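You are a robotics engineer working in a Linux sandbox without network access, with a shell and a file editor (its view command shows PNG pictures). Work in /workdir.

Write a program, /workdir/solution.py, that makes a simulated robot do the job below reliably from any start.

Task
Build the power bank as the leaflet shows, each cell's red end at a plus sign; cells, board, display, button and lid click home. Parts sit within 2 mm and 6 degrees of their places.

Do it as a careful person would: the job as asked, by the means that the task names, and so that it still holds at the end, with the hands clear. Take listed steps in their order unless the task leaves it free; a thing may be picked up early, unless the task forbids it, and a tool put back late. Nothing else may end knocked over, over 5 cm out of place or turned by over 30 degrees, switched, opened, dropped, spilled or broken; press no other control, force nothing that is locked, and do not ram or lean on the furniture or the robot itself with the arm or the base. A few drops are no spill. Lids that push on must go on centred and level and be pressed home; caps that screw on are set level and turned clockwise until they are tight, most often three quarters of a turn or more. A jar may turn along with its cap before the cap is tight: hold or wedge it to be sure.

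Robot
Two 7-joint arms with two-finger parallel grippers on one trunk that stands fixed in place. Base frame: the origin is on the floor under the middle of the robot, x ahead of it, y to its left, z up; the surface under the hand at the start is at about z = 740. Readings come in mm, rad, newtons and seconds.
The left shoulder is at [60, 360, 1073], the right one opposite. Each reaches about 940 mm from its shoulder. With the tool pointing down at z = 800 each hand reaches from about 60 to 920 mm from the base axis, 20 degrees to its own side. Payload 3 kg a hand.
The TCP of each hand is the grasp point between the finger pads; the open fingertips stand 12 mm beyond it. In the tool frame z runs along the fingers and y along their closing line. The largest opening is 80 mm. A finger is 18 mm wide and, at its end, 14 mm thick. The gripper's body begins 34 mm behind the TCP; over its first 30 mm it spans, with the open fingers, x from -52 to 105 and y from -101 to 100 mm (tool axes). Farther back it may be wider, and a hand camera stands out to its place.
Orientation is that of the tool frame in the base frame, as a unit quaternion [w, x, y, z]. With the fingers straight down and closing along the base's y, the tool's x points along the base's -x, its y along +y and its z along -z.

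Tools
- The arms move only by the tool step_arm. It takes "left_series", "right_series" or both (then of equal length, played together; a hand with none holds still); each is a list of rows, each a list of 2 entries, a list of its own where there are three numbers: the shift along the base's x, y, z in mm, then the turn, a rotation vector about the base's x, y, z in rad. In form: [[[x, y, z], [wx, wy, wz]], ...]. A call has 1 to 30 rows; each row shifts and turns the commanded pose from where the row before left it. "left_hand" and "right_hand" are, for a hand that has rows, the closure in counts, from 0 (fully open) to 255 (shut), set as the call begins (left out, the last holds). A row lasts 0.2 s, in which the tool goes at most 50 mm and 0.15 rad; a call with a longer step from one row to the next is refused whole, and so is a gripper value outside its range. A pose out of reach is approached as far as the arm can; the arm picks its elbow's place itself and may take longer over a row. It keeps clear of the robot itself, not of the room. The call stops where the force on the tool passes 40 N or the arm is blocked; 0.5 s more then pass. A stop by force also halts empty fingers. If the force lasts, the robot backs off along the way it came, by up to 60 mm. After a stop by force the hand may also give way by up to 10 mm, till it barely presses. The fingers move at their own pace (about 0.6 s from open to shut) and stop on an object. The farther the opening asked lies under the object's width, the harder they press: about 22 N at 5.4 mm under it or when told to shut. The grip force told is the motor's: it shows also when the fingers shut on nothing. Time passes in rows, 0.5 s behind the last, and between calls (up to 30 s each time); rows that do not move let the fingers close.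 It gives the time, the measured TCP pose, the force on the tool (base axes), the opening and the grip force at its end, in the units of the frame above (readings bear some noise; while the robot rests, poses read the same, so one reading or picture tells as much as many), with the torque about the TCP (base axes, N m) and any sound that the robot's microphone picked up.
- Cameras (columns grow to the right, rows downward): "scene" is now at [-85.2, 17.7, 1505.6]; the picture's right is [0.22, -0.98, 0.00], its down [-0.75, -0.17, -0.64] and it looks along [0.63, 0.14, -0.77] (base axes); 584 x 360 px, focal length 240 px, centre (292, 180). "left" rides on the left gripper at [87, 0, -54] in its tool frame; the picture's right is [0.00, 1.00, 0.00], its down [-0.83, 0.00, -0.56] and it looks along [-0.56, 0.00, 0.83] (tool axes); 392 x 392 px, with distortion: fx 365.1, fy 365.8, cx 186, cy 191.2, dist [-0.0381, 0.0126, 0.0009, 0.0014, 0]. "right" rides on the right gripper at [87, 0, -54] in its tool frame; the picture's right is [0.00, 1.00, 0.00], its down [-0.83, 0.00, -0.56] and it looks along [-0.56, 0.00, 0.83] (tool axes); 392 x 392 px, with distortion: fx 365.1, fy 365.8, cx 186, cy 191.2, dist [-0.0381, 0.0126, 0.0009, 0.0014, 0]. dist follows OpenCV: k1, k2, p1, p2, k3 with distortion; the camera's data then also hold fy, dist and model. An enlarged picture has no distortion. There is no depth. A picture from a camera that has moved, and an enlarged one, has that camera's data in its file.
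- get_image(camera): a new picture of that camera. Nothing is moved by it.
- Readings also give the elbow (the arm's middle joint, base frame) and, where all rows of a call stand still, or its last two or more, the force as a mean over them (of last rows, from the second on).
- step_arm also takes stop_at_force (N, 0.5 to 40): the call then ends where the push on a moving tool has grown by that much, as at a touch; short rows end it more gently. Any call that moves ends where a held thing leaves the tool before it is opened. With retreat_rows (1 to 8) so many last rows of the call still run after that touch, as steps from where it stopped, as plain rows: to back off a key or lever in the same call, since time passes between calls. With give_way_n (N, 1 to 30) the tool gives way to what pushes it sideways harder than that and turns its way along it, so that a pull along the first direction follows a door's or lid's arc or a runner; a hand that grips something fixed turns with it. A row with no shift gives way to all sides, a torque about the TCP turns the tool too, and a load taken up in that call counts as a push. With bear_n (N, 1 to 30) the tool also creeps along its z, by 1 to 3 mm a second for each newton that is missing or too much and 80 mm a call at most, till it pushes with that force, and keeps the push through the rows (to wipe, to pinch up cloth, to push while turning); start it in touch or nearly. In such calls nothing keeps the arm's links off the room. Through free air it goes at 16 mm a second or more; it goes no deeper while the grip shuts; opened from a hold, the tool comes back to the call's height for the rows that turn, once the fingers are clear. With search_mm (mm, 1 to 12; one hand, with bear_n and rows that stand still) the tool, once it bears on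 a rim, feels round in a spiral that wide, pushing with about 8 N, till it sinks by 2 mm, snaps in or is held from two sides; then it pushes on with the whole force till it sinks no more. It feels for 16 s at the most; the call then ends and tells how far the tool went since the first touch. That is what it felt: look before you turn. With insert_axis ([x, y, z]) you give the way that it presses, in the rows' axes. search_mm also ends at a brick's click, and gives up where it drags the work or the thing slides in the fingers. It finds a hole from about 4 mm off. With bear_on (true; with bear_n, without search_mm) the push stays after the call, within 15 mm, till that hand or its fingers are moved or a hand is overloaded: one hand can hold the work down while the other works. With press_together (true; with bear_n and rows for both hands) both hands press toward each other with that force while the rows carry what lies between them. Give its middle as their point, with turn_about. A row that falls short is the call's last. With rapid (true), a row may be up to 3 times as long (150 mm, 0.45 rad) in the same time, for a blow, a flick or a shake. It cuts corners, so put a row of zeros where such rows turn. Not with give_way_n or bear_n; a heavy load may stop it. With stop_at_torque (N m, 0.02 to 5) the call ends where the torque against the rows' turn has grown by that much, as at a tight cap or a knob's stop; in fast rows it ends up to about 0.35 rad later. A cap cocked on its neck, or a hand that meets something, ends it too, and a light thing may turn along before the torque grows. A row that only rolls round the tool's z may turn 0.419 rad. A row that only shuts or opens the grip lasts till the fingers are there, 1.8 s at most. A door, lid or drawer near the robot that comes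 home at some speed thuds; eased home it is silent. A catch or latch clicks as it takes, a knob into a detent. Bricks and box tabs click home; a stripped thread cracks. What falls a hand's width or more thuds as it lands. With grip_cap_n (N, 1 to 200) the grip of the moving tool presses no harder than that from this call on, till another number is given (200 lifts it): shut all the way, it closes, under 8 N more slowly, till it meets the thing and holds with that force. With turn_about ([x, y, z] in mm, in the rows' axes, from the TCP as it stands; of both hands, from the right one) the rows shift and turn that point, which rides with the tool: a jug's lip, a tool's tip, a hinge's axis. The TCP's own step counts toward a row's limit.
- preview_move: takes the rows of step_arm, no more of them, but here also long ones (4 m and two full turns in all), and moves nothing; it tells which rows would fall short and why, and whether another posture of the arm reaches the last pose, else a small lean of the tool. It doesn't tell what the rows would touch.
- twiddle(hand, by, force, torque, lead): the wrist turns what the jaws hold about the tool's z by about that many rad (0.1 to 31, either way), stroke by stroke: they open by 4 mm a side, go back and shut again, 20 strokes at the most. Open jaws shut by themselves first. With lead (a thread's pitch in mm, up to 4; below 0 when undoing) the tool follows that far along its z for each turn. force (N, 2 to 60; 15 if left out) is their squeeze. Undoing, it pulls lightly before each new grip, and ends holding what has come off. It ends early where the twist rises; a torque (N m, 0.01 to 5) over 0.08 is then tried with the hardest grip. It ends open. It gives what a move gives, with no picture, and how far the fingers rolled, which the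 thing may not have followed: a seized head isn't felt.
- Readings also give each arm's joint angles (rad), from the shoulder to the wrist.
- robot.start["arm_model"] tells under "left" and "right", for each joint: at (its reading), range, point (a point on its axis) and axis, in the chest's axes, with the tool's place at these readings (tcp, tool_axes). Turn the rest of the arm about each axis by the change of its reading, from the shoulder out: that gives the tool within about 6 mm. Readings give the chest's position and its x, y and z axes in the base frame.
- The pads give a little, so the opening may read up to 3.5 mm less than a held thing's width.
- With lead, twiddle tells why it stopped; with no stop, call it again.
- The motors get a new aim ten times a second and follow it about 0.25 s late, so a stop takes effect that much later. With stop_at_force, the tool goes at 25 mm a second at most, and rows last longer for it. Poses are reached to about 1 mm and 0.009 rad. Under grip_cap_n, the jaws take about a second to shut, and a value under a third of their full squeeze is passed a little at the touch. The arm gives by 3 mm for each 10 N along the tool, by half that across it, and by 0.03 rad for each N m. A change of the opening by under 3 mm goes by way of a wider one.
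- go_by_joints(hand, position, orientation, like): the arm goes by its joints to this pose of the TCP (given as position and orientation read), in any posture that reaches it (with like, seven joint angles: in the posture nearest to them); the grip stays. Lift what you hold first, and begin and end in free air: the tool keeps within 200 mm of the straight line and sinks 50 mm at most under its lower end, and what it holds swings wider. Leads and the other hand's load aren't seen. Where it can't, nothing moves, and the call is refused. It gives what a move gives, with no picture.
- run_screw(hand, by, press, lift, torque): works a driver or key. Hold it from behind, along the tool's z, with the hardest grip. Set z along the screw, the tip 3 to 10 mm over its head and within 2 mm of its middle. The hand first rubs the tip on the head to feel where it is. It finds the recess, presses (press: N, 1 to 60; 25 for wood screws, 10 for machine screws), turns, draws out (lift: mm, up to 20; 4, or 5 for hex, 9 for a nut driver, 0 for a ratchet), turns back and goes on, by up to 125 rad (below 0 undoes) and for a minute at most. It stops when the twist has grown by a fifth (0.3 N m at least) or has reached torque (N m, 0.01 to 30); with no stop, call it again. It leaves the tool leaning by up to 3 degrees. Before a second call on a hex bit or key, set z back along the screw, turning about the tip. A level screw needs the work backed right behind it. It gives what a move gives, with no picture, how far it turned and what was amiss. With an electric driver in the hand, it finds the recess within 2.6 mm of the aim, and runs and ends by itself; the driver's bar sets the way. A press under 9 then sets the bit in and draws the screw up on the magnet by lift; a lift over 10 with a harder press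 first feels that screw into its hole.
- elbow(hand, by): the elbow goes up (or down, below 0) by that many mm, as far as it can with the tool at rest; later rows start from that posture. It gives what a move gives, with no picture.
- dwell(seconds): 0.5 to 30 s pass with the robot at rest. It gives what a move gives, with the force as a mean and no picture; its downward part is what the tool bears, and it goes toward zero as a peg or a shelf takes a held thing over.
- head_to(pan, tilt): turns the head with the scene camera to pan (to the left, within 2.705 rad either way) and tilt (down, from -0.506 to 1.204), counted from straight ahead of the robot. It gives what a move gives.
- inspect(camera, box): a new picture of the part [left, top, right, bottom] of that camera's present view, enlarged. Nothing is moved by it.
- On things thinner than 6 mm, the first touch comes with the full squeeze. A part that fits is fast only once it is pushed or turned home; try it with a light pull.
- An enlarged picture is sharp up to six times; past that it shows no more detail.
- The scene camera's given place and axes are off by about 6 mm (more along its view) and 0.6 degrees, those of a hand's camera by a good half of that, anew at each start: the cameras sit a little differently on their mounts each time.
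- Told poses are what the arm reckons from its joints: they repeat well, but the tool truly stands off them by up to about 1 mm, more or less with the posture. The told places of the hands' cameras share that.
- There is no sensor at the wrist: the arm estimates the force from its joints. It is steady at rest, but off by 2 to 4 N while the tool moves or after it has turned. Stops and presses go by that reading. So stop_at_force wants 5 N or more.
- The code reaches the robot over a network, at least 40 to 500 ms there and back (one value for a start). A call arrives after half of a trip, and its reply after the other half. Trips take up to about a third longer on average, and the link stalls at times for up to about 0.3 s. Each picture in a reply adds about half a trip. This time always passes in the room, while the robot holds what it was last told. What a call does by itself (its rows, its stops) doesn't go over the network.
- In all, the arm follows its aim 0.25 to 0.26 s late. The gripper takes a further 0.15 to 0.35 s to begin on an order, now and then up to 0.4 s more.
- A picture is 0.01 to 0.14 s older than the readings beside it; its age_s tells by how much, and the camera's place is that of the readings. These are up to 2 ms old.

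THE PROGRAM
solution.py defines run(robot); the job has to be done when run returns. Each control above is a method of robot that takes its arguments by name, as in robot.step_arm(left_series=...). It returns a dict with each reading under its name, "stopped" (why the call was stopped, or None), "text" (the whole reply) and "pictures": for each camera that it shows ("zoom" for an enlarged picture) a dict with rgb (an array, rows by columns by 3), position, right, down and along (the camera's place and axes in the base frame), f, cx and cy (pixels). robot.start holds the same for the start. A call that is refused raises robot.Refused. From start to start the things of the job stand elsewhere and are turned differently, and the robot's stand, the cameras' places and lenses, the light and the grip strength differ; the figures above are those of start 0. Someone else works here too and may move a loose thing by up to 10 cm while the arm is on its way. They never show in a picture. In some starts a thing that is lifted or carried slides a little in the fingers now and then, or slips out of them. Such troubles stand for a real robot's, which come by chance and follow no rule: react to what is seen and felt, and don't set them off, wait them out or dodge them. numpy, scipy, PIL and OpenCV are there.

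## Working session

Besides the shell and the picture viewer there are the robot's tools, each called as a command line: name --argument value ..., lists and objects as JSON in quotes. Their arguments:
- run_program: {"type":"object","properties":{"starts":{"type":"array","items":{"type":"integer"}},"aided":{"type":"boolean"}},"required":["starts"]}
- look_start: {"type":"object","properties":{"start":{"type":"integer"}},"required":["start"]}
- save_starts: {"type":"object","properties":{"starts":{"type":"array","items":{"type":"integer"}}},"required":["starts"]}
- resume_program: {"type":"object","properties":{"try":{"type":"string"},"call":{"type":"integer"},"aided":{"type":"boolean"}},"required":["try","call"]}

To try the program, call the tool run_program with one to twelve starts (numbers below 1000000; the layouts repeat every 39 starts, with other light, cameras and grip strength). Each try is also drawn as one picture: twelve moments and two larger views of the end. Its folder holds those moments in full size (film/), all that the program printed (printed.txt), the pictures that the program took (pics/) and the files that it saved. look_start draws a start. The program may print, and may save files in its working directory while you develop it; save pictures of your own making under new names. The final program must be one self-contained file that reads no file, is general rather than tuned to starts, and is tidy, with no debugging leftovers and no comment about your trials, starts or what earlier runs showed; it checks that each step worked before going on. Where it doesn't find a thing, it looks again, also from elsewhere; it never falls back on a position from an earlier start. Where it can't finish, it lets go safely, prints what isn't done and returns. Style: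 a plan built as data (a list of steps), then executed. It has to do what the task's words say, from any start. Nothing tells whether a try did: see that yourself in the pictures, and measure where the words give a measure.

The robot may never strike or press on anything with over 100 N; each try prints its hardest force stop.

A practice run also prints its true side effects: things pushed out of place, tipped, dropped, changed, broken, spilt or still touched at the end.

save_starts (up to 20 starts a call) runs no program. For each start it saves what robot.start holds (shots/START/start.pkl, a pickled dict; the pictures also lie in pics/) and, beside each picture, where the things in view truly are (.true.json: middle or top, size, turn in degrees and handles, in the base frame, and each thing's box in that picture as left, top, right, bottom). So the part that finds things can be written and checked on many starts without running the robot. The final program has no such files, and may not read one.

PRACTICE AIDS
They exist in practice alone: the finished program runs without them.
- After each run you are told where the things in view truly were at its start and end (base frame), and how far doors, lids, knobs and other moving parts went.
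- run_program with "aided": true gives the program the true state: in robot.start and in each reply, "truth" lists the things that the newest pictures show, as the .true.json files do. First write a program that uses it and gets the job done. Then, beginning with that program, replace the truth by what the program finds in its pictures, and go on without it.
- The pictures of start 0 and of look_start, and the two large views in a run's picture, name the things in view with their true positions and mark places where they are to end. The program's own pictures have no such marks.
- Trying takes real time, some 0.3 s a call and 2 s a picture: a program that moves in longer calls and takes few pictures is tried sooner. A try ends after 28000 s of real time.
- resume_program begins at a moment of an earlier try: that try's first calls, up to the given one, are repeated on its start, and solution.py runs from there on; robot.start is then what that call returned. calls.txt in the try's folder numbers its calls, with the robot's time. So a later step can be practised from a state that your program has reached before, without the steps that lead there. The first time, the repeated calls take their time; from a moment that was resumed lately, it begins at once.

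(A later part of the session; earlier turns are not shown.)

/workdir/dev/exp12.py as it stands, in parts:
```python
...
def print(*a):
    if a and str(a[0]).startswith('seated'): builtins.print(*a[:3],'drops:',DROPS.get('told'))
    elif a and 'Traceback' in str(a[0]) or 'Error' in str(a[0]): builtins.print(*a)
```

```bash
cd /workdir; cat src/40_plan.py; cat dev/debug.py; cat dev/why.sh
```

```text
# ---------------------------------------------------------------- the parts, and the plan

ACROSS, ALONG, ROUND = (0, 180), (90, 270), range(0, 360, 30)
LEANS = (-28, -20, -10, 0, 10, 20, 28)


class Grip(NamedTuple):
    G: np.ndarray           # the tool's pose in the part's frame
    width: float
    cost: float


def grips(points, headings, width, leans=(0,), cost=0.0, lying=np.eye(4)):
    """Grips on a part that lies so, with the fingers' lowest edge at these points and the tool leaning about its closing line."""
    found = []
    for point, heading, lean in product(points, headings, np.radians(leans)):
        R = about_z(heading) @ FINGERS_DOWN @ turn([0, lean, 0])
        pad = np.add(point, (4 * np.cos(lean) + 8.5 * abs(np.sin(lean))) * UP)
        found.append(Grip(inverse(lying) @ pose(R, pad - 8 * R[:, 2]), width, cost))
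    return found


class Rest:
    """A way for a part to lie, upright or toppled about its y: its looks, and the grips that move it or tip it back."""

    def __init__(self, shape, degrees, moving=()):
        self.degrees, self.T = degrees, shape.lying(degrees)
        self.pattern = Pattern(shape, self.T)
        self.extent = deep, wide, high = np.ptp(apply(self.T, shape.corners()), axis=0)
        self.moving, self.hooks = moving, []
        for heading, lean in product(range(0, 360, 90), (0, -15, -28)):
            behind = about_z(heading)[:, 0]
            gap = abs(behind) @ self.extent / 2 + 13 - 20 * np.tan(np.radians(lean))
            self.hooks += grips([gap * behind + min(3, high / 3) * UP], (heading,), 0.0, (lean,), lying=self.T)
        if degrees:
            low = max(0.6, high - 9)
            self.moving = [grip for headings, width in ((ACROSS, wide), (ALONG, deep))
                           for grip in grips([(0, 0, low)], headings, width, LEANS, lying=self.T)]
            self.tipping = grips([(max(deep / 2 - 4.9, 0), 0, low)], (0,), wide, (15, 30, 40, 50), lying=self.T)
            topples_at = np.degrees(np.arctan2(high, deep))
            self.tipped = [(shape.lying(degrees - 90 + share * topples_at), 6 * share) for share in (0, 0.2, 0.4, 0.55)]

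    def under(self, T):
        """The place and yaw on the table of a part that lies so at this pose."""
        frame = T @ inverse(self.T)
        return np.array([*frame[:2, 3], TABLE, yaw_of(frame)])


class Kind:
    """A kind of part: its shape, the turns that leave it alike, the grips that set it in, and the ways it can lie."""

    def __init__(self, name, shape, turns, setting, moving, topples=(), round_about=None):
        self.name, self.shape, self.setting, self.round_about = name, shape, setting, round_about
        self.turns = [flat(0, 0, 0, degrees) for degrees in turns]
        self.rests = [Rest(shape, 0, [*setting, *moving]), *(Rest(shape, degrees) for degrees in topples)]
        self.size = self.rests[0].pattern.size

    def middle(self, T):
        return apply(T, self.shape.middle())

    def corners(self, T):
        return apply(T, self.shape.corners())

    def rest(self, T):
        return max(self.rests, key=lambda rest: T[2, :3] @ rest.T[2, :3])

    def overlap(self, A, B):
        return np.linalg.norm(self.middle(A) - self.middle(B)) < np.clip(0.25 * self.size, 16, 40)

    def tidy(self, T):
        """The same place, a round cell rolled so that its y is level."""
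        if self.round_about != 0:
            return T
        across = unit(np.cross(UP, T[:3, 0]))
        return pose(np.c_[T[:3, 0], across, np.cross(T[:3, 0], across)], T[:3, 3])

    def degrees_between(self, A, B):
        """How far two poses of this part are turned apart, of all turns that show."""
        if self.round_about is None:
            return min(angle_between(A, B @ turned) for turned in self.turns)
        return np.degrees(np.arccos(np.clip(A[:3, self.round_about] @ B[:3, self.round_about], -1, 1)))

    def base(self, T):
        """The height of what a part at this pose lies on."""
        return self.middle(T)[2] - self.rest(T).extent[2] / 2

    def laid(self, T, eye, rest, level, yaw=0.0):
        """The pose in this rest and on this level that lies on the same line of sight."""
        middle, half = self.middle(T), rest.extent[2] / 2
        centre = middle + (eye - middle) * (level + half - middle[2]) / (eye - middle)[2]
        return flat(*centre[:2], level, self.rest(T).under(T)[3] + yaw) @ rest.T

    def ways_to_lie(self, T, eye):
        """Poses in all its rests that look much like this one from the eye."""
        return [self.laid(T, eye, rest, self.base(T), yaw) for rest in self.rests
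                for yaw in range(0, 360, 30 if self.round_about == 2 and rest.degrees == 90 else 90 if self.size < 30 else 180)]

    def ways_to_lean(self, T):
        """This pose tipped to all sides, as when a part leans on another."""
        return [nudged(T, np.r_[0, 0, 0, 0.5 * about_z(side)[:, 0]], self.middle(T)) for side in range(0, 360, 60)]

    def grounded(self, T, eye):
        """One picture tells little of depth: a part that seems sunk into the table, or toppled and just over it, lies on it."""
        rest = self.rest(T)
        lies_on_table = self.base(T) < TABLE + (6 if rest.degrees else 0) and T[2, :3] @ rest.T[2, :3] > 0.98
        return self.laid(T, eye, rest, TABLE) if lies_on_table else T


def plate(name, shape, topples):
    return Kind(name, shape, (0, 180), grips([(0, 0, 10.5)], ACROSS, 40.6),
                grips([(0, 0, 10.5)], ACROSS, 40.6, LEANS) + grips([(0, 0, 10.5)], ALONG, 4.4, LEANS, 1), topples)


CASE = Kind("case", case_shape(), (0,), [], grips([(x, 0, 2.0) for x in (-15, -45, 30)], ACROSS, 48.6, LEANS)
            + grips([(x, k * CHANNEL, 7.5) for x in (54.8, -84) for k in SIDES], ALONG, 2.0, LEANS, 4))
BRIDGE = plate("contact bridge", bridge_shape(), (90,))
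TORCH = plate("torch plate", torch_shape(), (90,))
PORT = plate("port plate", port_shape(), (90, 180))
CELL = Kind("cell", cell_shape(), (0,), grips([(0, 0, 3.5)], ALONG, 65.0) + grips([(0, 0, 5.0)], ALONG, 65.0, cost=8),
            grips([(x, 0, -4.5) for x in (-20, 0, 20)], ACROSS, 18.3, LEANS, 0.5) + grips([(0, 0, -1.0)], ALONG, 65.0, LEANS), round_about=0)
BOARD = Kind("charging board", board_shape(), (0,), grips([(-3.6, 0.5, 5.8)], ACROSS, 35.0),
             grips([(-3.6, 0.5, 3.0)], ACROSS, 35.0, LEANS) + grips([(0.4, 6, 3.0)], ALONG, 25.0, LEANS, 0.5))
DISPLAY = Kind("display", display_shape(), (0, 180), grips([(0, 0, 2.0)], ACROSS, 21.0) + grips([(0, 0, 3.0)], ACROSS, 21.0, cost=8),
               grips([(0, 0, 1.5)], ACROSS, 21.0, LEANS) + grips([(0, 0, 1.5)], ALONG, 13.9, LEANS, 0.5), (90, 180))
BUTTON = Kind("button", button_shape(), range(0, 360, 90), grips([(0, 0, 5.0)], ROUND, 10.4),
              grips([(0, 0, 3.0)], ROUND, 10.4, LEANS), (90, 180), round_about=2)
LID = Kind("lid", lid_shape(), (0,), grips([(55, 0, 5.0)], (180,), 48.3) + grips([(-55, 0, 5.0)], (0,), 48.3, cost=0.5),
           grips([(x, 0, 3.0) for x in (-55, 0, 55)], ACROSS, 48.3, LEANS, 0.5))
KINDS = (CASE, LID, CELL, PORT, BOARD, BRIDGE, TORCH, DISPLAY, BUTTON)


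class Step(NamedTuple):
    title: str
    kind: Kind
    home: tuple             # the part's place in the case's frame
    rests: float            # how far over that place it comes to rest before it is pressed
    presses: list           # where on the part the shut fingers press it home
    forces: tuple           # newtons for each try at that; 0 is for creeping down only till it clicks
    clicks: bool = True
    peek: float = 0.0       # how far a long part is held aside, for the camera to see the case under it

    def homes(self):
        return [pose(p=self.home) @ turned for turned in self.kind.turns]


FIRM, LIGHT, GENTLE = (14, 25), (7,), (0, 18)
ON_CELL = [(0, 0, CELL_RADIUS)]
BOARD_EDGE = (85, 0, 12.7)
PLAN = [
    Step("contact bridge", BRIDGE, (-14.6, 0, 1.8), 0, [(0, 0, 16.15)], LIGHT, clicks=False),
    Step("first far cell", CELL, (-49.7, CHANNEL, 10.75), 5.5, ON_CELL, FIRM),
    Step("second far cell", CELL, (-49.7, -CHANNEL, 10.75), 5.5, ON_CELL, FIRM),
    Step("first near cell", CELL, (20.7, CHANNEL, 10.75), 5.5, ON_CELL, FIRM),
    Step("second near cell", CELL, (20.7, -CHANNEL, 10.75), 5.5, ON_CELL, FIRM),
    Step("charging board", BOARD, (69.8, 0, 6.05), 1, [(SOCKET[0], 8, 11.1)], FIRM),
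    Step("display", DISPLAY, (66.35, 6.0, 15.3), 1, [(0, 0, 5.0)], GENTLE),
    Step("button", BUTTON, (66.35, SWITCH[1], 15.35), 1, [(0, 0, 9.7)], GENTLE),
    Step("torch plate", TORCH, (-88, 0, 1.8), 0, [(0, 0, 18.05)], LIGHT, clicks=False),
    Step("port plate", PORT, (88, 0, 1.8), 0, [(0, 0, 18.05)], LIGHT, clicks=False),
    Step("lid", LID, (0, 0, 10.6), 0, [(0, 0, 13.5), (45, 0, 13.5), (-60, 0, 13.5)], FIRM, peek=30.0),
]
# ---------------------------------------------------------------- development hooks
import pickle, traceback, sys, time
LOG=[]; OUT=[]; STATE={'truth':{}}
def fmt(x):
    if isinstance(x,np.ndarray): return '['+' '.join(f'{v:.2f}' if abs(v)<100 else f'{v:.1f}' for v in x.ravel())+']'
    if isinstance(x,(float,np.floating)): return f'{x:.2f}'
    if isinstance(x,(tuple,list)): return '('+' '.join(fmt(v) for v in x)+')'
    return str(x)
def say(*a): OUT.append(' '.join(fmt(x) for x in a))
def six(T):
    R=about_z(-yaw_of(T))@T[:3,:3]; return np.r_[T[:3,3],np.degrees(rotvec(R))[:2],yaw_of(T)]
def err6(T): return np.r_[T[:3,3],np.degrees(rotvec(T))]
def name_of(shape):
    for k in KINDS:
        if k.shape is shape: return k.name
    return 'case' if len(shape.blocks)>10 else 'fingers'
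_fit=fit
def fit(shape,guess,view,columns,others=()):
    f=_fit(shape,guess,view,columns,others); who=sys._getframe(1).f_code.co_name
    if who=='<genexpr>': who=sys._getframe(2).f_code.co_name
    if not hasattr(view,'idx'): view.idx=-1
    else: LOG[view.idx]['fits'].append(dict(who=who,name=name_of(shape),guess=guess,columns=columns,T=f.T,support=f.support,others=[(name_of(s),T) for s,T in others]))
    say(f'    fit#{view.idx} {who} {name_of(shape)} s={f.support:.2f} e={f.evidence:.0f}',six(f.T),'d',np.r_[apply(f.T,shape.middle())-apply(guess,shape.middle()),angle_between(f.T,guess)]); return f
_look=Hand.look
def look(self,*a,**k):
    v=_look(self,*a,**k); v.idx=len(LOG); b=STATE['b']
    LOG.append(dict(pic=dict(rgb=v.rgb,f=v.f,cx=v.centre[0],cy=v.centre[1],position=v.T[:3,3],right=v.T[:3,0],down=v.T[:3,1],along=v.T[:3,2]),tool=v.tool,opening=self.opening,hand=self.name,who=sys._getframe(1).f_code.co_name,fits=[],seated=sum(1 for _ in STATE['seated']),truth=STATE.get('last')))
    return v
Hand.look=look
_play=Hand.play
def play(self,rows,opening=None,**o):
    r=_play(self,rows,opening,**o); t=self.reading
    extra=[l for l in t['text'].split('\n') if l and 'joints allow' not in l and not l.startswith(('left_','right_','chest','head','time','truth','hardest','stops so'))]; STATE.setdefault('elbow',[]).append((self.side,t['time'],*self.T[:3,3],*self.read('elbow'),self.read('joint angles')[2]))
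    if extra or t['stopped'] or 'stop_at_force' in o: say('      play t=%.0f'%t['time'],self.T[:3,3],'aim',self.aim[:3,3],'F',self.read('contact_force'),'w',self.opening,(t['stopped'] or '')[:60],[e[:90] for e in extra])
    return r
Hand.play=play
def trace(cls,name,show):
    f=getattr(cls,name)
    def g(self,*a,**k):
        try: r=f(self,*a,**k)
        except Mishap as m:
            if not getattr(m,'told',0): say('  !!',name,m); m.told=1
            raise
        show(self,r,*a); return r
    setattr(cls,name,g)
_do=Builder.do
def do(self,step,*a): say('=====',step.title,'t=%.0f'%self.hand.reading['time']); return _do(self,step,*a)
Builder.do=do
trace(Hand,'calibrate',lambda s,r: say('  calib',s.name,None if s.correction is None else err6(s.correction)))
trace(Builder,'survey',lambda s,r,*a: say('  survey',*[f"{k.name}:"+','.join(f'{x.support:.2f}@{x.T[0,3]:.0f}/{x.T[1,3]:.0f}' for x in v[:s.scene.loose[k]+1]) for k,v in s.scene.seen.items() if v]))
trace(Builder,'confirm',lambda s,r,k,*a: say('  confirm',k.name,r and (r.support,'rest',k.rest(r.T).degrees,k.middle(r.T),six(r.T@inverse(k.rest(r.T).T))[3:])))
trace(Builder,'pick',lambda s,r,k,P,c: say('  picked',k.name,c.hand.name,'cost',c.cost,'w',s.hand.opening,'twist',s.hand.twist(s.hand.T)))
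trace(Builder,'see_held',lambda s,r,v: say('  inhand',err6(s.held.grip.G@s.held.inside)))
trace(Builder,'refasten',lambda s,r: say('  refastened'))
trace(Builder,'align',lambda s,r,st,g,b: say('  aligned',err6(inverse(s.scene.case@g)@s.hand.T@s.held.inside)))
trace(Builder,'lower',lambda s,r,g: say('  lowered',err6(inverse(g)@s.hand.T@s.held.inside)))
trace(Scene,'release_height',lambda s,r,*a: say('  release at',r))
trace(Builder,'offset_of',lambda s,r,*a: say('  offset',r,s.hand.heard))
trace(Builder,'press',lambda s,r,*a: say('  pressed',a[1],s.hand.heard))
trace(Builder,'shift',lambda s,r,k,P,c: say('  shifted',k.name,c.cost,c.goal is not None and (c.goal[:3,3],'rest',k.rest(c.goal).degrees,'leans',[np.degrees(np.arccos(np.clip(-(T@c.grip.G)[2,2],-1,1))) for T in (P,c.goal)])))
trace(Builder,'pull',lambda s,r,k,P,c: say('  pulled',k.name,c.cost,six(c.goal)))
trace(Builder,'brush',lambda s,r,p: say('  shifted by brush',p))
trace(Builder,'move_case_off',lambda s,r,p: say('  shifted case off',p))
trace(Builder,'lid_comes_along',lambda s,r: r and say('  lid comes along'))
trace(Builder,'finish',lambda *a: 0)
trace(Builder,'carry',lambda *a: 0)
trace(Builder,'place',lambda *a: 0)
trace(Builder,'lies_in_place',lambda s,r,*a: r and say('  lies in place'))
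trace(Builder,'locate',lambda *a: 0)
trace(Builder,'travel',lambda *a: 0)
trace(Builder,'settle_case',lambda s,r: say('  case at',six(s.scene.case)))
trace(Builder,'set_in',lambda *a: 0)
trace(Scene,'seat',lambda s,r,st: STATE['seated'].append(st.title))
_survey=Builder.survey
def survey(self,*a):
    _survey(self,*a); sc=self.scene
    if 'bench' not in STATE: STATE['bench']=1; STATE['left']=sc.bench.left; pickle.dump((sc.bench.__dict__,{k.name:[(x.T,x.support) for x in v] for k,v in sc.seen.items()}),open('bench.pkl','wb'))
Builder.survey=survey
class Spy:
    def __init__(s,r): s.r=r
    def __getattr__(s,n):
        f=getattr(s.r,n)
        if not callable(f) or n=='Refused': return f
        def g(**k):
            r=f(**k)
            if isinstance(r,dict) and r.get('truth'): STATE['last']=r['truth']
            return r
        return g
def run(robot):
    for n in ('left','right'): robot.start.setdefault('pictures',{}).setdefault(n,dict(rgb=np.zeros((392,392,3)),f=365,cx=190,cy=190))
    b=STATE['b']=Builder(Spy(robot)); STATE['seated']=[]
    try: b.build()
    except Exception: say(traceback.format_exc()); print(traceback.format_exc()[-600:])
    finally:
        E=np.array(STATE['elbow']); np.save('elbow.npy',E); print('seated',len(STATE['seated']),'t=%.0f'%b.hand.reading['time'],'wall-elbow %.0f'%(STATE['left']+150-E[E[:,0]>0,6].max(initial=0)),'back %.0f'%E[:,5].min())
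        pickle.dump(LOG,open('log.pkl','wb')); open('trace.txt','w').write('\n'.join(OUT))
#!/bin/bash
# why.sh RUN from: mishaps and key events only
sed -n "/$2/,\$p" /workdir/runs/$1/trace.txt | grep "!!\|confirm.*(\|picked\|shifted\|pulled\|offset\|DROP\|lies in" | cut -c1-118 | uniq -c | cut -c6- | head -${3:-14}
```

View /workdir/runs/066_start233/film.png

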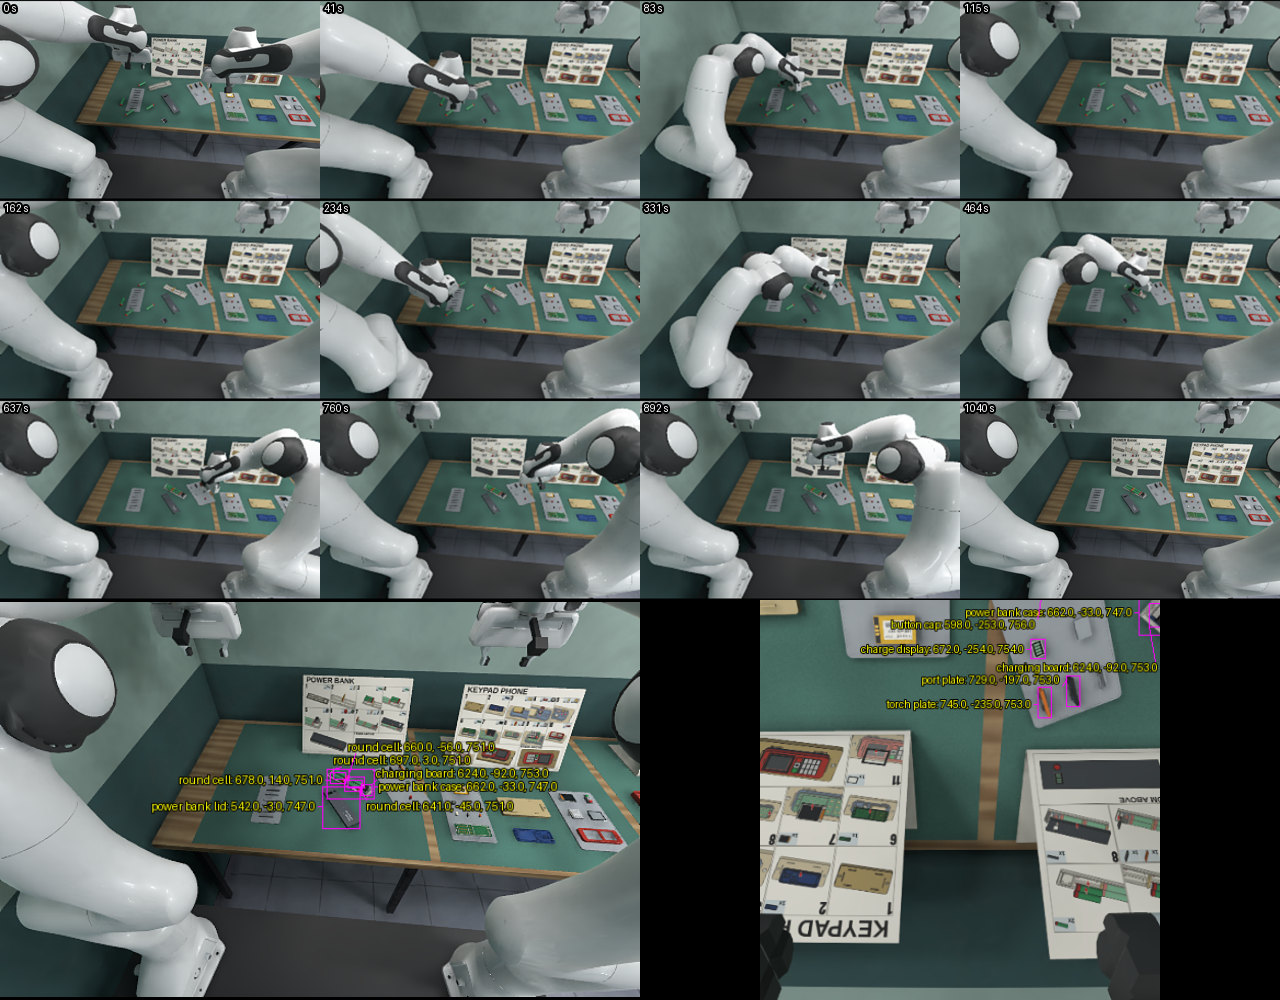

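```bash
cd /workdir; ls runs/066_start233/pics | grep -v json | tail -70 | tr '\n' ' '; echo; sed -n 195,262p runs/066_start233/calls.txt | tr '\n' ';'; cat mont.py | head -30
```

```text
276_zoom.png 278_zoom.png 286_zoom.png 287_zoom.png 289_zoom.png 297_zoom.png 298_zoom.png 299_zoom.png 301_zoom.png 309_zoom.png 310_zoom.png 311_zoom.png 313_zoom.png 323_zoom.png 325_zoom.png 327_zoom.png 329_zoom.png 332_zoom.png 334_zoom.png 338_zoom.png 340_zoom.png 342_zoom.png 344_zoom.png 346_zoom.png 348_zoom.png 352_zoom.png 353_zoom.png 355_zoom.png 363_zoom.png 364_zoom.png 365_zoom.png 368_zoom.png 369_zoom.png 370_zoom.png 372_zoom.png 373_zoom.png 375_zoom.png 384_zoom.png 385_zoom.png 386_zoom.png 388_zoom.png 391_zoom.png 392_zoom.png 394_zoom.png 403_zoom.png 405_zoom.png 407_zoom.png 409_zoom.png 411_zoom.png 413_zoom.png 416_zoom.png 418_zoom.png 421_zoom.png 423_zoom.png 425_zoom.png 427_zoom.png 430_zoom.png 431_zoom.png 433_zoom.png 441_zoom.png 442_zoom.png 443_zoom.png 445_zoom.png 453_zoom.png 454_zoom.png 456_zoom.png 466_zoom.png 467_zoom.png 468_zoom.png 470_zoom.png 
195 449.8 s step_arm;196 452.2 s step_arm;197 452.6 s inspect;198 455.6 s step_arm;199 457.1 s step_arm;200 460.9 s step_arm;201 462.2 s step_arm;202 464.3 s step_arm;203 464.7 s inspect;204 468.7 s step_arm;205 470.4 s go_by_joints;206 470.8 s inspect;207 471.5 s inspect;208 475.4 s step_arm;209 475.8 s inspect;210 477.4 s step_arm;211 480.5 s step_arm;212 482.8 s step_arm;213 484.5 s step_arm;214 490.6 s step_arm;215 491.1 s inspect;216 493.7 s step_arm;217 494.1 s inspect;218 496.4 s step_arm;219 498.9 s step_arm;220 502.0 s step_arm;221 504.3 s step_arm;222 506.8 s step_arm;223 507.2 s inspect;224 509.8 s step_arm;225 511.3 s step_arm;226 515.8 s step_arm;227 517.5 s step_arm;228 519.6 s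 step_arm;229 520.0 s inspect;230 525.4 s step_arm;231 527.0 s go_by_joints;232 530.9 s step_arm;233 531.3 s inspect;234 532.1 s inspect;235 537.5 s step_arm;236 538.0 s inspect;237 539.8 s step_arm;238 542.9 s step_arm;239 545.1 s step_arm;240 547.5 s step_arm;241 550.0 s step_arm;242 555.1 s step_arm;243 555.5 s inspect;244 556.6 s inspect;245 566.6 s step_arm;246 567.0 s inspect;247 568.8 s step_arm;248 571.9 s step_arm;249 574.2 s step_arm;250 576.7 s step_arm;251 579.2 s step_arm;252 583.5 s step_arm;253 583.9 s inspect;254 585.0 s inspect;255 590.7 s inspect;256 599.6 s step_arm;257 600.0 s inspect;258 601.8 s step_arm;259 604.9 s step_arm;260 607.4 s step_arm;261 609.7 s step_arm;262 612.2 s step_arm;import sys
from PIL import Image, ImageDraw
def mont(files,out,cols=3,rot=0,scale=1.0,label=True):
    ims=[Image.open(f).convert('RGB').rotate(rot,expand=True) for f in files]
    if scale!=1: ims=[i.resize((int(i.width*scale),int(i.height*scale)),Image.LANCZOS) for i in ims]
    w=max(i.width for i in ims);h=max(i.height for i in ims)
    rows=(len(ims)+cols-1)//cols
    M=Image.new('RGB',(w*cols,h*rows))
    for k,i in enumerate(ims):
        if label: ImageDraw.Draw(i).text((2,2),'/'.join(files[k].split('/')[-3:]).replace('/pics',''),fill=(255,255,0))
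        M.paste(i,((k%cols)*w,(k//cols)*h))
    M.save(out)
if __name__=='__main__':
    mont(sys.argv[5:],sys.argv[1],int(sys.argv[2]),int(sys.argv[3]),float(sys.argv[4]))
```

```bash
cd /workdir; cp solution.py tmp/solution_v5.py; cat > solution.py <<'EOF'
STILL = [[0.0, 0.0, 0.0], [0.0, 0.0, 0.0]]
def run(robot):
    r = robot.start
    def show(tag, r): print(tag, r['time'], r['right_position'], r['right_gripper_width'], r['right_grasp_force'], r['right_contact_force'], r.get('stopped'))
    show('start', r)
    show('5 rows', robot.step_arm(right_series=[STILL]*5, right_hand=255))
    for i in range(3): show('more', robot.step_arm(right_series=[STILL]*2))
    robot.get_image(camera='right')
    show('open', robot.step_arm(right_series=[STILL]*5, right_hand=160))
    for i in range(2): show('more', robot.step_arm(right_series=[STILL]*2))
    r=robot.step_arm(right_series=[STILL]*1, right_hand=255); show('1 row', r); print(r['text'][:900])
    for i in range(2): show('more', robot.step_arm(right_series=[STILL]*2))
    show('open', robot.step_arm(right_series=[STILL]*5, right_hand=160))
EOF
```

```text
(no output)
```

resume_program --try "066_start233" --call 238

```text
start 233: the program ran to its end; ended at 561 s after 12 calls; force stops 0; side effects: none; picture: runs/067_start233/film.png
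truly, at the start (base frame, mm): power bank case middle [716.0, 86.0, 747.0], turned -64.0 degrees; contact bridge middle [712.0, -158.0, 752.0], turned -67.0 degrees; port plate middle [729.0, -197.0, 753.0], turned -67.0 degrees; torch plate middle [745.0, -235.0, 753.0], turned -67.0 degrees; round cell middle [434.0, 265.0, 751.0], turned 139.0 degrees; round cell middle [522.0, 339.0, 749.0], turned 175.0 degrees; round cell middle [494.0, 135.0, 749.0], turned -46.0 degrees; round cell middle [716.0, 231.0, 749.0], turned 132.0 degrees; charging board middle [398.0, 30.0, 747.0], turned 128.0 degrees; charge display middle [672.0, -254.0, 754.0], turned -67.0 degrees; button cap middle [598.0, -253.0, 756.0], turned -67.0 degrees; power bank lid middle [542.0, -3.0, 747.0], turned 32.0 degrees; cell board middle [560.0, 250.0, 746.0], turned -90.0 degrees; torch lamp middle [538.0, -402.0, 754.0], turned -90.0 degrees; main board middle [475.0, -440.0, 752.0], turned -90.0 degrees; round loudspeaker middle [588.0, -402.0, 754.0], turned -90.0 degrees
truly, at the end (base frame, mm): power bank case middle [662.0, -33.0, 747.0], turned -122.0 degrees; port plate middle [729.0, -197.0, 753.0], turned -67.0 degrees; round cell middle [678.0, 14.0, 751.0], turned -122.0 degrees; round cell middle [697.0, 3.0, 751.0], turned -122.0 degrees; round cell middle [641.0, -45.0, 751.0], turned -122.0 degrees; round cell middle [660.0, -56.0, 751.0], turned -122.0 degrees; charging board middle [624.0, -92.0, 753.0], turned -122.0 degrees; charge display middle [672.0, -254.0, 754.0], turned -67.0 degrees; button cap middle [598.0, -253.0, 756.0], turned -67.0 degrees; power bank lid middle [542.0, -3.0, 747.0], turned 32.0 degrees; fittings board middle [665.0, -224.0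, 745.0], turned -67.0 degrees; slim battery middle [648.0, -440.0, 754.0], turned -90.0 degrees; small parts board middle [560.0, -440.0, 745.0], turned -90.0 degrees; main board middle [475.0, -440.0, 752.0], turned -90.0 degrees; power bank leaflet middle [919.0, -39.0, 873.0], turned -89.0 degrees; back shell middle [475.0, -635.0, 745.0], turned -90.0 degrees
start 542.9 [672.9, -260.3, 770.5] 34.3 0.0 [0.0, 1.2, -1.5] None
5 rows 545.1 [673.0, -260.3, 770.6] 0.0 17.2 [0.1, 1.0, -1.8] None
more 546.5 [673.0, -260.3, 770.6] 0.0 17.9 [-0.3, 1.4, -2.0] None
more 547.8 [673.0, -260.3, 770.6] 0.0 16.9 [-0.3, 1.4, -1.2] None
more 549.0 [673.0, -260.3, 770.6] 0.0 17.3 [0.0, 1.4, -0.7] None
open 552.0 [673.0, -260.3, 770.6] 30.0 0.0 [0.3, 1.8, 0.4] None
more 553.3 [673.0, -260.3, 770.6] 30.0 0.0 [-0.6, 1.1, 0.3] None
more 554.6 [673.0, -260.3, 770.6] 30.0 0.2 [-0.4, 1.6, -0.3] None
1 row 556.1 [673.0, -260.3, 770.6] 0.0 18.9 [-0.8, 2.0, -0.1] None
time: 556.1
left_position: [639.8, 370.7, 1219.9]
left_orientation: [-0.002, -0.002, 1.0, -0.001]
left_contact_force: [2.9, 1.4, 0.0]
left_mean force: [2.71, 1.45, -0.05]
left_wrist_torque: [-0.12, 0.11, 0.05]
left_gripper_width: 79.7
left_grasp_force: 0.1
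left_joint angles: [-0.126, 0.063, 0.112, 1.606, -0.005, 1.475, -0.01]
left_elbow: [162.1, 364.1, 1383.1]
right_position: [673.0, -260.3, 770.6]
right_orientation: [0.001, 0.838, -0.545, -0.006]
right_contact_force: [-0.8, 2.0, -0.1]
right_mean force: [-0.54, 1.93, -0.07]
right_wrist_torque: [-0.24, -0.07, 0.01]
right_gripper_width: 0.0
right_grasp_force: 18.9
right_joint angles: [-0.178, 0.731, 0.339, 1.89, -0.398, 0.595, -1.574]
right_elbow: [329.8, -381.0, 1256.2]
right joints allow a turn about the tool's z of: [4.538, -2.443]
chest position: [0.1, -0.1, 1073.0]
chest axes: [[1.0, 0.0, 0.0], [0.0, 1.0, 0.0], [0.0, 0.0, 1.0]]
head p
more 557.4 [673.0, -260.3, 770.6] 0.0 19.0 [-1.3, 2.3, -0.7] None
more 558.7 [673.0, -260.3, 770.6] 0.0 18.8 [-1.6, 1.8, -0.4] None
open 561.0 [673.0, -260.3, 770.6] 30.0 0.1 [-1.7, 1.5, -1.0] None
```

```bash
cd /workdir; dev/build.sh; ls runs/066_start233/pics | grep -v json | head -130 | tr '\n' ' '; echo; cat runs/066_start233/pics/276_zoom.json | head -c 600; echo; cat src/10_core.py
```

```text
1908 solution.py
000_left.png 000_right.png 000_scene.png 005_zoom.png 008_zoom.png 010_zoom.png 013_zoom.png 015_zoom.png 018_zoom.png 020_zoom.png 026_zoom.png 028_zoom.png 031_zoom.png 033_zoom.png 036_zoom.png 038_zoom.png 041_zoom.png 045_zoom.png 046_zoom.png 049_zoom.png 064_zoom.png 065_zoom.png 070_zoom.png 071_zoom.png 074_zoom.png 082_zoom.png 085_zoom.png 092_zoom.png 096_zoom.png 097_zoom.png 101_zoom.png 110_zoom.png 112_zoom.png 119_zoom.png 126_zoom.png 129_zoom.png 130_zoom.png 135_zoom.png 143_zoom.png 150_zoom.png 157_zoom.png 160_zoom.png 161_zoom.png 165_zoom.png 172_zoom.png 178_zoom.png 185_zoom.png 188_zoom.png 189_zoom.png 194_zoom.png 204_zoom.png 205_zoom.png 210_zoom.png 220_zoom.png 221_zoom.png 223_zoom.png 229_zoom.png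 236_zoom.png 243_zoom.png 246_zoom.png 247_zoom.png 249_zoom.png 256_zoom.png 258_zoom.png 264_zoom.png 271_zoom.png 275_zoom.png 276_zoom.png 278_zoom.png 286_zoom.png 287_zoom.png 289_zoom.png 297_zoom.png 298_zoom.png 299_zoom.png 301_zoom.png 309_zoom.png 310_zoom.png 311_zoom.png 313_zoom.png 323_zoom.png 325_zoom.png 327_zoom.png 329_zoom.png 332_zoom.png 334_zoom.png 338_zoom.png 340_zoom.png 342_zoom.png 344_zoom.png 346_zoom.png 348_zoom.png 352_zoom.png 353_zoom.png 355_zoom.png 363_zoom.png 364_zoom.png 365_zoom.png 368_zoom.png 369_zoom.png 370_zoom.png 372_zoom.png 373_zoom.png 375_zoom.png 384_zoom.png 385_zoom.png 386_zoom.png 388_zoom.png 391_zoom.png 392_zoom.png 394_zoom.png 403_zoom.png 405_zoom.png 407_zoom.png 409_zoom.png 411_zoom.png 413_zoom.png 416_zoom.png 418_zoom.png 421_zoom.png 423_zoom.png 425_zoom.png 427_zoom.png 430_zoom.png 431_zoom.png 433_zoom.png 441_zoom.png 442_zoom.png 443_zoom.png 445_zoom.png 
{"position": [564.0, -259.7, 932.7], "right": [-0.1098, 0.994, -0.0024], "down": [0.8193, 0.0918, 0.566], "along": [0.5628, 0.0601, -0.8244], "f": 2069.1, "cx": 261.4, "cy": 341.5, "age_s": 0.022}
# ---------------------------------------------------------------- poses

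UP = np.array([0.0, 0.0, 1.0])


def turn(rotvec):
    return Rotation.from_rotvec(np.asarray(rotvec, float)).as_matrix()


def rotvec(R):
    return Rotation.from_matrix(R[:3, :3]).as_rotvec()


def about_z(degrees):
    return turn([0, 0, np.radians(degrees)])


def pose(R=None, p=(0, 0, 0)):
    T = np.eye(4)
    if R is not None:
        T[:3, :3] = R
    T[:3, 3] = p
    return T


def flat(x, y, z, yaw=0.0):
    return pose(about_z(yaw), (x, y, z))


def inverse(T):
    return pose(T[:3, :3].T, -T[:3, :3].T @ T[:3, 3])


def apply(T, points):
    return np.asarray(points, float) @ T[:3, :3].T + T[:3, 3]


def shifted(T, by):
    return pose(T[:3, :3], T[:3, 3] + np.asarray(by, float))


def yaw_of(T):
    return np.degrees(np.arctan2(T[1, 0], T[0, 0]))


def wrap(degrees, period=360.0):
    return (degrees + period / 2) % period - period / 2


def unit(v):
    v = np.asarray(v, float)
    return v / np.maximum(np.linalg.norm(v, axis=-1, keepdims=True), 1e-9)


def angle_between(A, B):
    return np.degrees(np.linalg.norm(rotvec(A[:3, :3] @ B[:3, :3].T)))


def distance(A, B):
    return np.linalg.norm(A[:3, 3] - B[:3, 3])


def nudged(T, step, pivot):
    """T after a turn step[3:] about the pivot and a shift step[:3]."""
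    R = turn(step[3:])
    return pose(R @ T[:3, :3], R @ (T[:3, 3] - pivot) + pivot + step[:3])


def doubt(shift, tilt, axes=np.eye(3)):
    """Six columns that tell how far a pose may be off: shift mm along, tilt degrees about these axes."""
    columns = np.zeros((6, 6))
    columns[:3, :3], columns[3:, 3:] = axes[:3, :3] * shift, axes[:3, :3] * np.radians(tilt)
    return columns


def spread_out(points, places):
    """These points as they lie at each of many places, given as x, y, z, yaw."""
    turns = Rotation.from_euler("z", places[:, 3:], degrees=True).as_matrix()
    return points @ turns.transpose(0, 2, 1) + places[:, None, :3]


def lattice(spans, pitch):
    """Points that fill a box, its faces included, at most a pitch apart."""
    return np.array(list(product(*[np.linspace(a, b, int(np.ceil(abs(b - a) / pitch)) + 1) for a, b in spans])))


# ---------------------------------------------------------------- shapes

class Shape:
    """A part as a camera meets it: short pieces of edge, spots of colour, and the solids that hide them."""

    def __init__(self, piece=4.0):
        self.piece = piece
        self.ends = np.zeros((0, 2, 3))
        self.blocks = []
        self.rods = []
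        self.outlines = []
        self.spots = {}

    def line(self, a, b):
        a, b = np.array(a, float), np.array(b, float)
        count = int(np.linalg.norm(b - a) / self.piece + 0.87) or 1
        stops = a + np.linspace(0, 1, count + 1)[:, None] * (b - a)
        self.ends = np.concatenate([self.ends, np.stack([stops[:-1], stops[1:]], 1)])

    def loop(self, points):
        for a, b in zip(points, np.roll(points, -1, axis=0)):
            self.line(a, b)

    def patch(self, axis, at, span_a, span_b):
        """The rim of a rectangle that lies square to this axis."""
        (a0, a1), (b0, b1) = span_a, span_b
        self.loop([np.insert([float(a), b], axis, at) for a, b in ((a0, b0), (a1, b0), (a1, b1), (a0, b1))])

    def ring(self, axis, at, centre, radius, count=20):
        angles = np.arange(count) * 2 * np.pi / count
        rim = np.c_[np.cos(angles), np.sin(angles)] * radius / np.cos(np.pi / count) ** 0.67 + centre
        points = np.insert(rim, axis, at, axis=1)
        self.ends = np.concatenate([self.ends, np.stack([points, np.roll(points, -1, axis=0)], 1)])

    def block(self, xs, ys, zs, edges=""):
        """A solid box; edges names those to be fitted: t(op), b(ottom), u(pright)."""
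        self.blocks.append(np.sort([xs, ys, zs], axis=1).T)
        if "t" in edges:
            self.patch(2, zs[1], xs, ys)
        if "b" in edges:
            self.patch(2, zs[0], xs, ys)
        if "u" in edges:
            for x, y in product(xs, ys):
                self.line((x, y, zs[0]), (x, y, zs[1]))

    def rod(self, axis, span, centre, radius, outline=None):
        """A solid cylinder; outline is the stretch of it whose two contour lines are fitted."""
        self.rods.append((axis, span, np.array(centre, float), radius))
        if outline:
            self.outlines.append((axis, outline, np.array(centre, float), radius))

    def dab(self, colour, points, normals):
        """Spots of a colour; the length of a normal is the area that its spot stands for."""
        self.spots[colour] = np.r_[self.spots.get(colour, np.zeros((0, 6))), np.c_[points, normals]]

    def paint(self, colour, xs, ys, zs, pitch, faces="xyz"):
        """Colours those faces of a box that lie square to the named axes."""
        spans = np.sort([xs, ys, zs], axis=1)
        counts = np.maximum(np.rint(np.ptp(spans, axis=1) / pitch), 1).astype(int)
        cell = np.ptp(spans, axis=1) / counts
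        for axis, end in product(("xyz".index(face) for face in faces), (0, 1)):
            stops = [[span[end]] if k == axis else span[0] + (np.arange(counts[k]) + 0.5) * cell[k] for k, span in enumerate(spans)]
            points = np.array(list(product(*stops)))
            self.dab(colour, points, np.tile(np.eye(3)[axis] * (2 * end - 1) * np.delete(cell, axis).prod(), (len(points), 1)))

    def paint_round(self, colour, axis, span, radius, rings):
        """Colours the side of a cylinder that lies round this axis."""
        step = (span[1] - span[0]) / rings
        for k in range(rings):
            angles = (np.arange(9) + k / 2) * 2 * np.pi / 9
            outward = np.insert(np.c_[np.cos(angles), np.sin(angles)], axis, 0, axis=1)
            self.dab(colour, outward * radius + np.eye(3)[axis] * (span[0] + (k + 0.5) * step), outward * step * radius * 0.7)

    def with_part(self, part, T):
        """This shape with another set into it at T, square to its axes."""
        whole = deepcopy(self)
        for colour, spots in whole.spots.items():
            whole.spots[colour] = spots[~part.hides(apply(inverse(T), spots[:, :3]), 1e4 * UP, 1.0)]
        whole.ends = np.concatenate([whole.ends, part.ends + T[:3, 3]])
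        whole.blocks += [block + T[:3, 3] for block in part.blocks]
        for mine, its in ((whole.rods, part.rods), (whole.outlines, part.outlines)):
            mine += [(axis, np.add(span, T[axis, 3]), centre + np.delete(T[:3, 3], axis), radius) for axis, span, centre, radius in its]
        for colour, spots in part.spots.items():
            upward = spots[unit(spots[:, 3:])[:, 2] > 0.5]
            whole.dab(colour, apply(T, upward[:, :3]), upward[:, 3:])
        return whole

    def edges(self, eye):
        """All pieces of edge for an eye at this point of the part's frame."""
        contours = Shape(self.piece)
        for axis, (start, end), centre, radius in self.outlines:
            to_eye = np.delete(eye, axis) - centre
            half = np.arccos(min(1.0, radius / max(np.linalg.norm(to_eye), 1e-6)))
            for angle in np.arctan2(to_eye[1], to_eye[0]) + np.array([half, -half]):
                rim = centre + radius * np.array([np.cos(angle), np.sin(angle)])
                contours.line(np.insert(rim, axis, start), np.insert(rim, axis, end))
        return np.concatenate([self.ends, contours.ends])

    def hides(self, points, eye, margin):
        """Which points lie behind the solids (grown by margin) as seen from the eye."""
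        way = eye - points
        way[np.abs(way) < 1e-9] = 1e-9
        hidden = np.zeros(len(points), bool)
        for low, high in self.blocks:
            grown = np.maximum(margin, (low - high) / 2 + 0.02)
            a, b = (low - grown - points) / way, (high + grown - points) / way
            enter, leave = np.minimum(a, b).max(1), np.maximum(a, b).min(1)
            hidden |= (enter < leave) & (leave > 0) & (enter < 1)
        for axis, (start, end), centre, radius in self.rods:
            p, d = np.delete(points, axis, 1) - centre, np.delete(way, axis, 1)
            dd, pd = (d * d).sum(1), (p * d).sum(1)
            gap = pd ** 2 - dd * ((p * p).sum(1) - (radius + margin) ** 2)
            root = np.sqrt(np.maximum(gap, 0))
            a, b = (start - margin - points[:, axis]) / way[:, axis], (end + margin - points[:, axis]) / way[:, axis]
            enter = np.maximum((-pd - root) / dd, np.minimum(a, b))
            leave = np.minimum((-pd + root) / dd, np.maximum(a, b))
            hidden |= (gap > 0) & (enter < leave) & (leave > 0) & (enter < 1)
        return hidden

    def corners(self):
        """The corners of the box round all solids."""
        rods = [np.insert(np.add.outer([-radius, radius], centre), axis, span, axis=1) for axis, span, centre, radius in self.rods]
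        points = np.concatenate(self.blocks + rods)
        return np.array(list(product(*zip(points.min(0), points.max(0)))))

    def middle(self):
        return self.corners().mean(0)

    def lying(self, degrees):
        """The pose in which it lies over the origin, tipped by so many degrees about its y."""
        T = pose(turn([0, np.radians(degrees), 0]))
        corners = apply(T, self.corners())
        return shifted(T, -np.r_[corners.mean(0)[:2], corners[:, 2].min()])


# ---------------------------------------------------------------- pictures

class View:
    """A picture without distortion, its camera's pose, and what is known to stand in front."""

    def __init__(self, picture, correction=np.eye(4)):
        self.f, self.centre = float(picture["f"]), np.array([picture["cx"], picture["cy"]], float)
        self.rgb = np.asarray(picture["rgb"])
        if picture.get("dist") is not None:
            lens = np.array([[self.f, 0, self.centre[0]], [0, picture["fy"], self.centre[1]], [0, 0, 1]])
            ideal = np.array([[self.f, 0, self.centre[0]], [0, self.f, self.centre[1]], [0, 0, 1]])
            self.rgb = cv2.undistort(self.rgb, lens, np.asarray(picture["dist"], float), None, ideal)
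        self.size = np.array(self.rgb.shape[1::-1])
        u, _, v = np.linalg.svd(np.array([picture["right"], picture["down"], picture["along"]], float).T)
        self.told = pose(u @ v, picture["position"])
        self.T = self.told @ correction
        self.hiders = []
        self.smooth = cv2.GaussianBlur(self.rgb.astype(np.float32), (0, 0), 0.8)

    @property
    def eye(self):
        return self.T[:3, 3]

    def depth(self, points):
        return (np.asarray(points, float) - self.eye) @ self.T[:3, 2]

    def project(self, points):
        q = (np.asarray(points, float) - self.eye) @ self.T[:3, :3]
        return self.centre + self.f * q[..., :2] / np.maximum(q[..., 2:], 1e-3)

    def rays(self, pixels):
        xy = (np.asarray(pixels, float) - self.centre) / self.f
        return np.concatenate([xy, np.ones_like(xy[..., :1])], -1) @ self.T[:3, :3].T

    def on_level(self, pixels, z):
        rays = self.rays(pixels)
        return self.eye + rays * (z - self.eye[2]) / np.minimum(rays[..., 2:], -1e-3)

    def within(self, pixels, border=2):
        return ((pixels >= border) & (pixels <= self.size - 1 - border)).all(-1)

    def sample(self, pixels):
        grid = np.asarray(pixels, np.float32).reshape(len(pixels), -1, 2)
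        values = cv2.remap(self.smooth, grid, None, cv2.INTER_LINEAR, borderMode=cv2.BORDER_REPLICATE)
        return values.reshape(pixels.shape[:-1] + (3,))

    def shows(self, points):
        """Whether all these points lie in the picture, with nothing known in front of them."""
        return self.sees(points, Shape(), np.eye(4)).all()

    def doubt(self, T, across, deep, tilt):
        """The doubt of a pose that this view gave: it is least sure along the line of sight."""
        columns, ray = doubt((across, across, 0), tilt), self.eye - T[:3, 3]
        columns[:3, 2] = ray / ray[2] * deep
        return columns

    def sees(self, points, shape, T, others=()):
        """Which points on a part (its shape at pose T) show in the picture."""
        seen = self.within(self.project(points)) & (self.depth(points) > 20)
        for solid, place, margin in [(shape, T, -0.12)] + [(s, P, 0.3) for s, P in [*self.hiders, *others]]:
            back = inverse(place)
            seen[seen] = ~solid.hides(apply(back, points[seen]), apply(back, self.eye), margin)
        return seen


# ---------------------------------------------------------------- fitting shapes to pictures

class Probes:
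    """The visible pieces of a shape in one view, with the steps in colour found across each."""

    def __init__(self, view, shape, T, others=()):
        self.view = view
        ends = shape.edges(apply(inverse(T), view.eye))
        inner = ends.mean(1, keepdims=True) + 0.8 * (ends - ends.mean(1, keepdims=True))
        world = apply(T, inner)
        pixels = view.project(world)
        keep = view.sees(world.reshape(-1, 3), shape, T, others).reshape(-1, 2).all(1)
        keep &= np.linalg.norm(pixels[:, 1] - pixels[:, 0], axis=1) > 1.5
        self.points, self.pixels = world[keep].mean(1), pixels[keep]
        along = unit(self.pixels[:, 1] - self.pixels[:, 0])
        self.normal = np.c_[-along[:, 1], along[:, 0]]
        self.scale = view.f / view.depth(self.points)

    def slopes(self, pivot):
        """Pixels that each piece moves across itself for each of the six steps of nudged."""
        view = self.view
        q = (self.points - view.eye) @ view.T[:3, :3]
        across = np.c_[self.normal, -(self.normal * q[:, :2]).sum(1) / q[:, 2]] * self.scale[:, None]
        across = across @ view.T[:3, :3].T
        return np.c_[across, np.cross(self.points - pivot, across)]

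    def scan(self, reach):
        """Strength (0 to 1) and exact offset of the colour steps within reach pixels of each piece."""
        offsets = np.arange(-reach - 2, reach + 3)
        share = np.linspace(0, 1, 7)[None, :, None]
        spine = self.pixels[:, :1] + share * (self.pixels[:, 1:] - self.pixels[:, :1])
        grid = spine[:, :, None] + offsets[:, None] * self.normal[:, None, None]
        profile = self.view.sample(grid).mean(1)
        step = np.linalg.norm(profile[:, 2:] - profile[:, :-2], axis=2)
        step *= self.view.within(grid[:, 3, 1:-1], 1)
        left, mid, right = step[:, :-2], step[:, 1:-1], step[:, 2:]
        contrast = mid / (profile[:, 2:-2].mean(2) + 25)
        strength = np.where((mid > left) & (mid >= right), contrast ** 2 / (contrast ** 2 + 0.09 ** 2), 0)
        exact = offsets[2:-2] + np.clip(0.5 * (right - left) / np.maximum(2 * mid - left - right, 1e-6), -0.5, 0.5)
        return strength, exact

    def nearest(self, tolerance):
        """Offset in mm and weight of the step that best continues each piece."""
        width = np.maximum(tolerance * self.scale, 1.0)[:, None]
        strength, exact = self.scan(int(2.5 * width.max()) + 1)
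        merit = strength * np.exp(-0.5 * (exact / width) ** 2)
        best = np.arange(len(merit)), merit.argmax(1)
        return exact[best] / self.scale, merit[best]


def search(probes, slopes, rng):
    """The step, in units of the doubt, that lays most pieces onto colour steps; by annealed sampling."""
    reach = int(np.clip(2.5 * np.percentile(np.linalg.norm(slopes, axis=1), 90), 6, 110))
    slopes = slopes.astype(np.float32)
    peaks = probes.scan(reach)[0].astype(np.float32)
    if len(peaks) > 320:
        some = rng.choice(len(peaks), 320, replace=False)
        slopes, peaks = slopes[some], peaks[some]
    starts = np.arange(len(peaks)) * peaks.shape[1]
    pool, width, size = np.zeros((1, 6)), max(1.5, reach / 14), 1.0
    for level in range(6):
        field = peaks.copy()
        for k in range(1, int(2.5 * width) + 1):
            faded = peaks * np.exp(-0.5 * (k / width) ** 2)
            field[:, k:] = np.maximum(field[:, k:], faded[:, :-k])
            field[:, :-k] = np.maximum(field[:, :-k], faded[:, k:])
        field -= 0.5 * field.mean(1, keepdims=True)
        field[:, [0, -1]] = 0
        count = 4000 if level == 0 else 1500
        trials = np.r_[pool, pool[rng.integers(len(pool), size=count)] + rng.normal(size=(count, 6)) * size]
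        cells = np.clip(np.rint(trials.astype(np.float32) @ slopes.T) + reach, 0, 2 * reach).astype(np.int32)
        merit = field.ravel()[cells + starts].mean(1) - 0.002 * (trials ** 2).sum(1)
        pool = trials[np.argsort(-merit)[:(40, 24, 12, 6, 3, 1)[level]]]
        width, size = max(1.2, width * 0.7), size * (0.3 if level == 0 else 0.55)
    return pool[0]


class Fit(NamedTuple):
    T: np.ndarray
    support: float          # the share of the edges that show as they should, in the worse of two level directions
    evidence: float = 0.0   # mm of edge that do, less those that do not


def fit(shape, guess, view, columns, others=()):
    """Fits a shape's edges to a view, within the doubt that these columns tell."""
    pivot, rng = apply(guess, shape.middle()), np.random.default_rng(0)
    T, total = guess, np.zeros(6)
    for share, tolerance in ((1.0, 0), (0.25, 0), (0, 0.3), (0, 0.25), (0, 0.2), (0, 0.2)):
        probes = Probes(view, shape, T, others)
        if len(probes.points) < 6:
            return Fit(guess, 0.0)
        slopes = probes.slopes(pivot + (columns @ total)[:3])
        if share:
            total = total + share * search(probes, slopes @ columns * share, rng)
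        else:
            offset, weight = probes.nearest(tolerance)
            moves = slopes @ columns / probes.scale[:, None]
            weighted = moves.T * weight / 0.25 ** 2
            total = total + np.linalg.solve(weighted @ moves + np.eye(6), weighted @ offset - total)
        T = nudged(guess, columns @ total, pivot)
    level = np.delete(T[:3, :3], np.abs(T[2, :3]).argmax(), axis=1)
    telling = (slopes[:, :3] @ level / probes.scale[:, None]) ** 2
    lengths = np.linalg.norm(probes.pixels[:, 1] - probes.pixels[:, 0], axis=1) / probes.scale
    return Fit(T, float((weight @ telling / (telling.sum(0) + 0.3)).min()), float((weight - 0.4) @ lengths))
```

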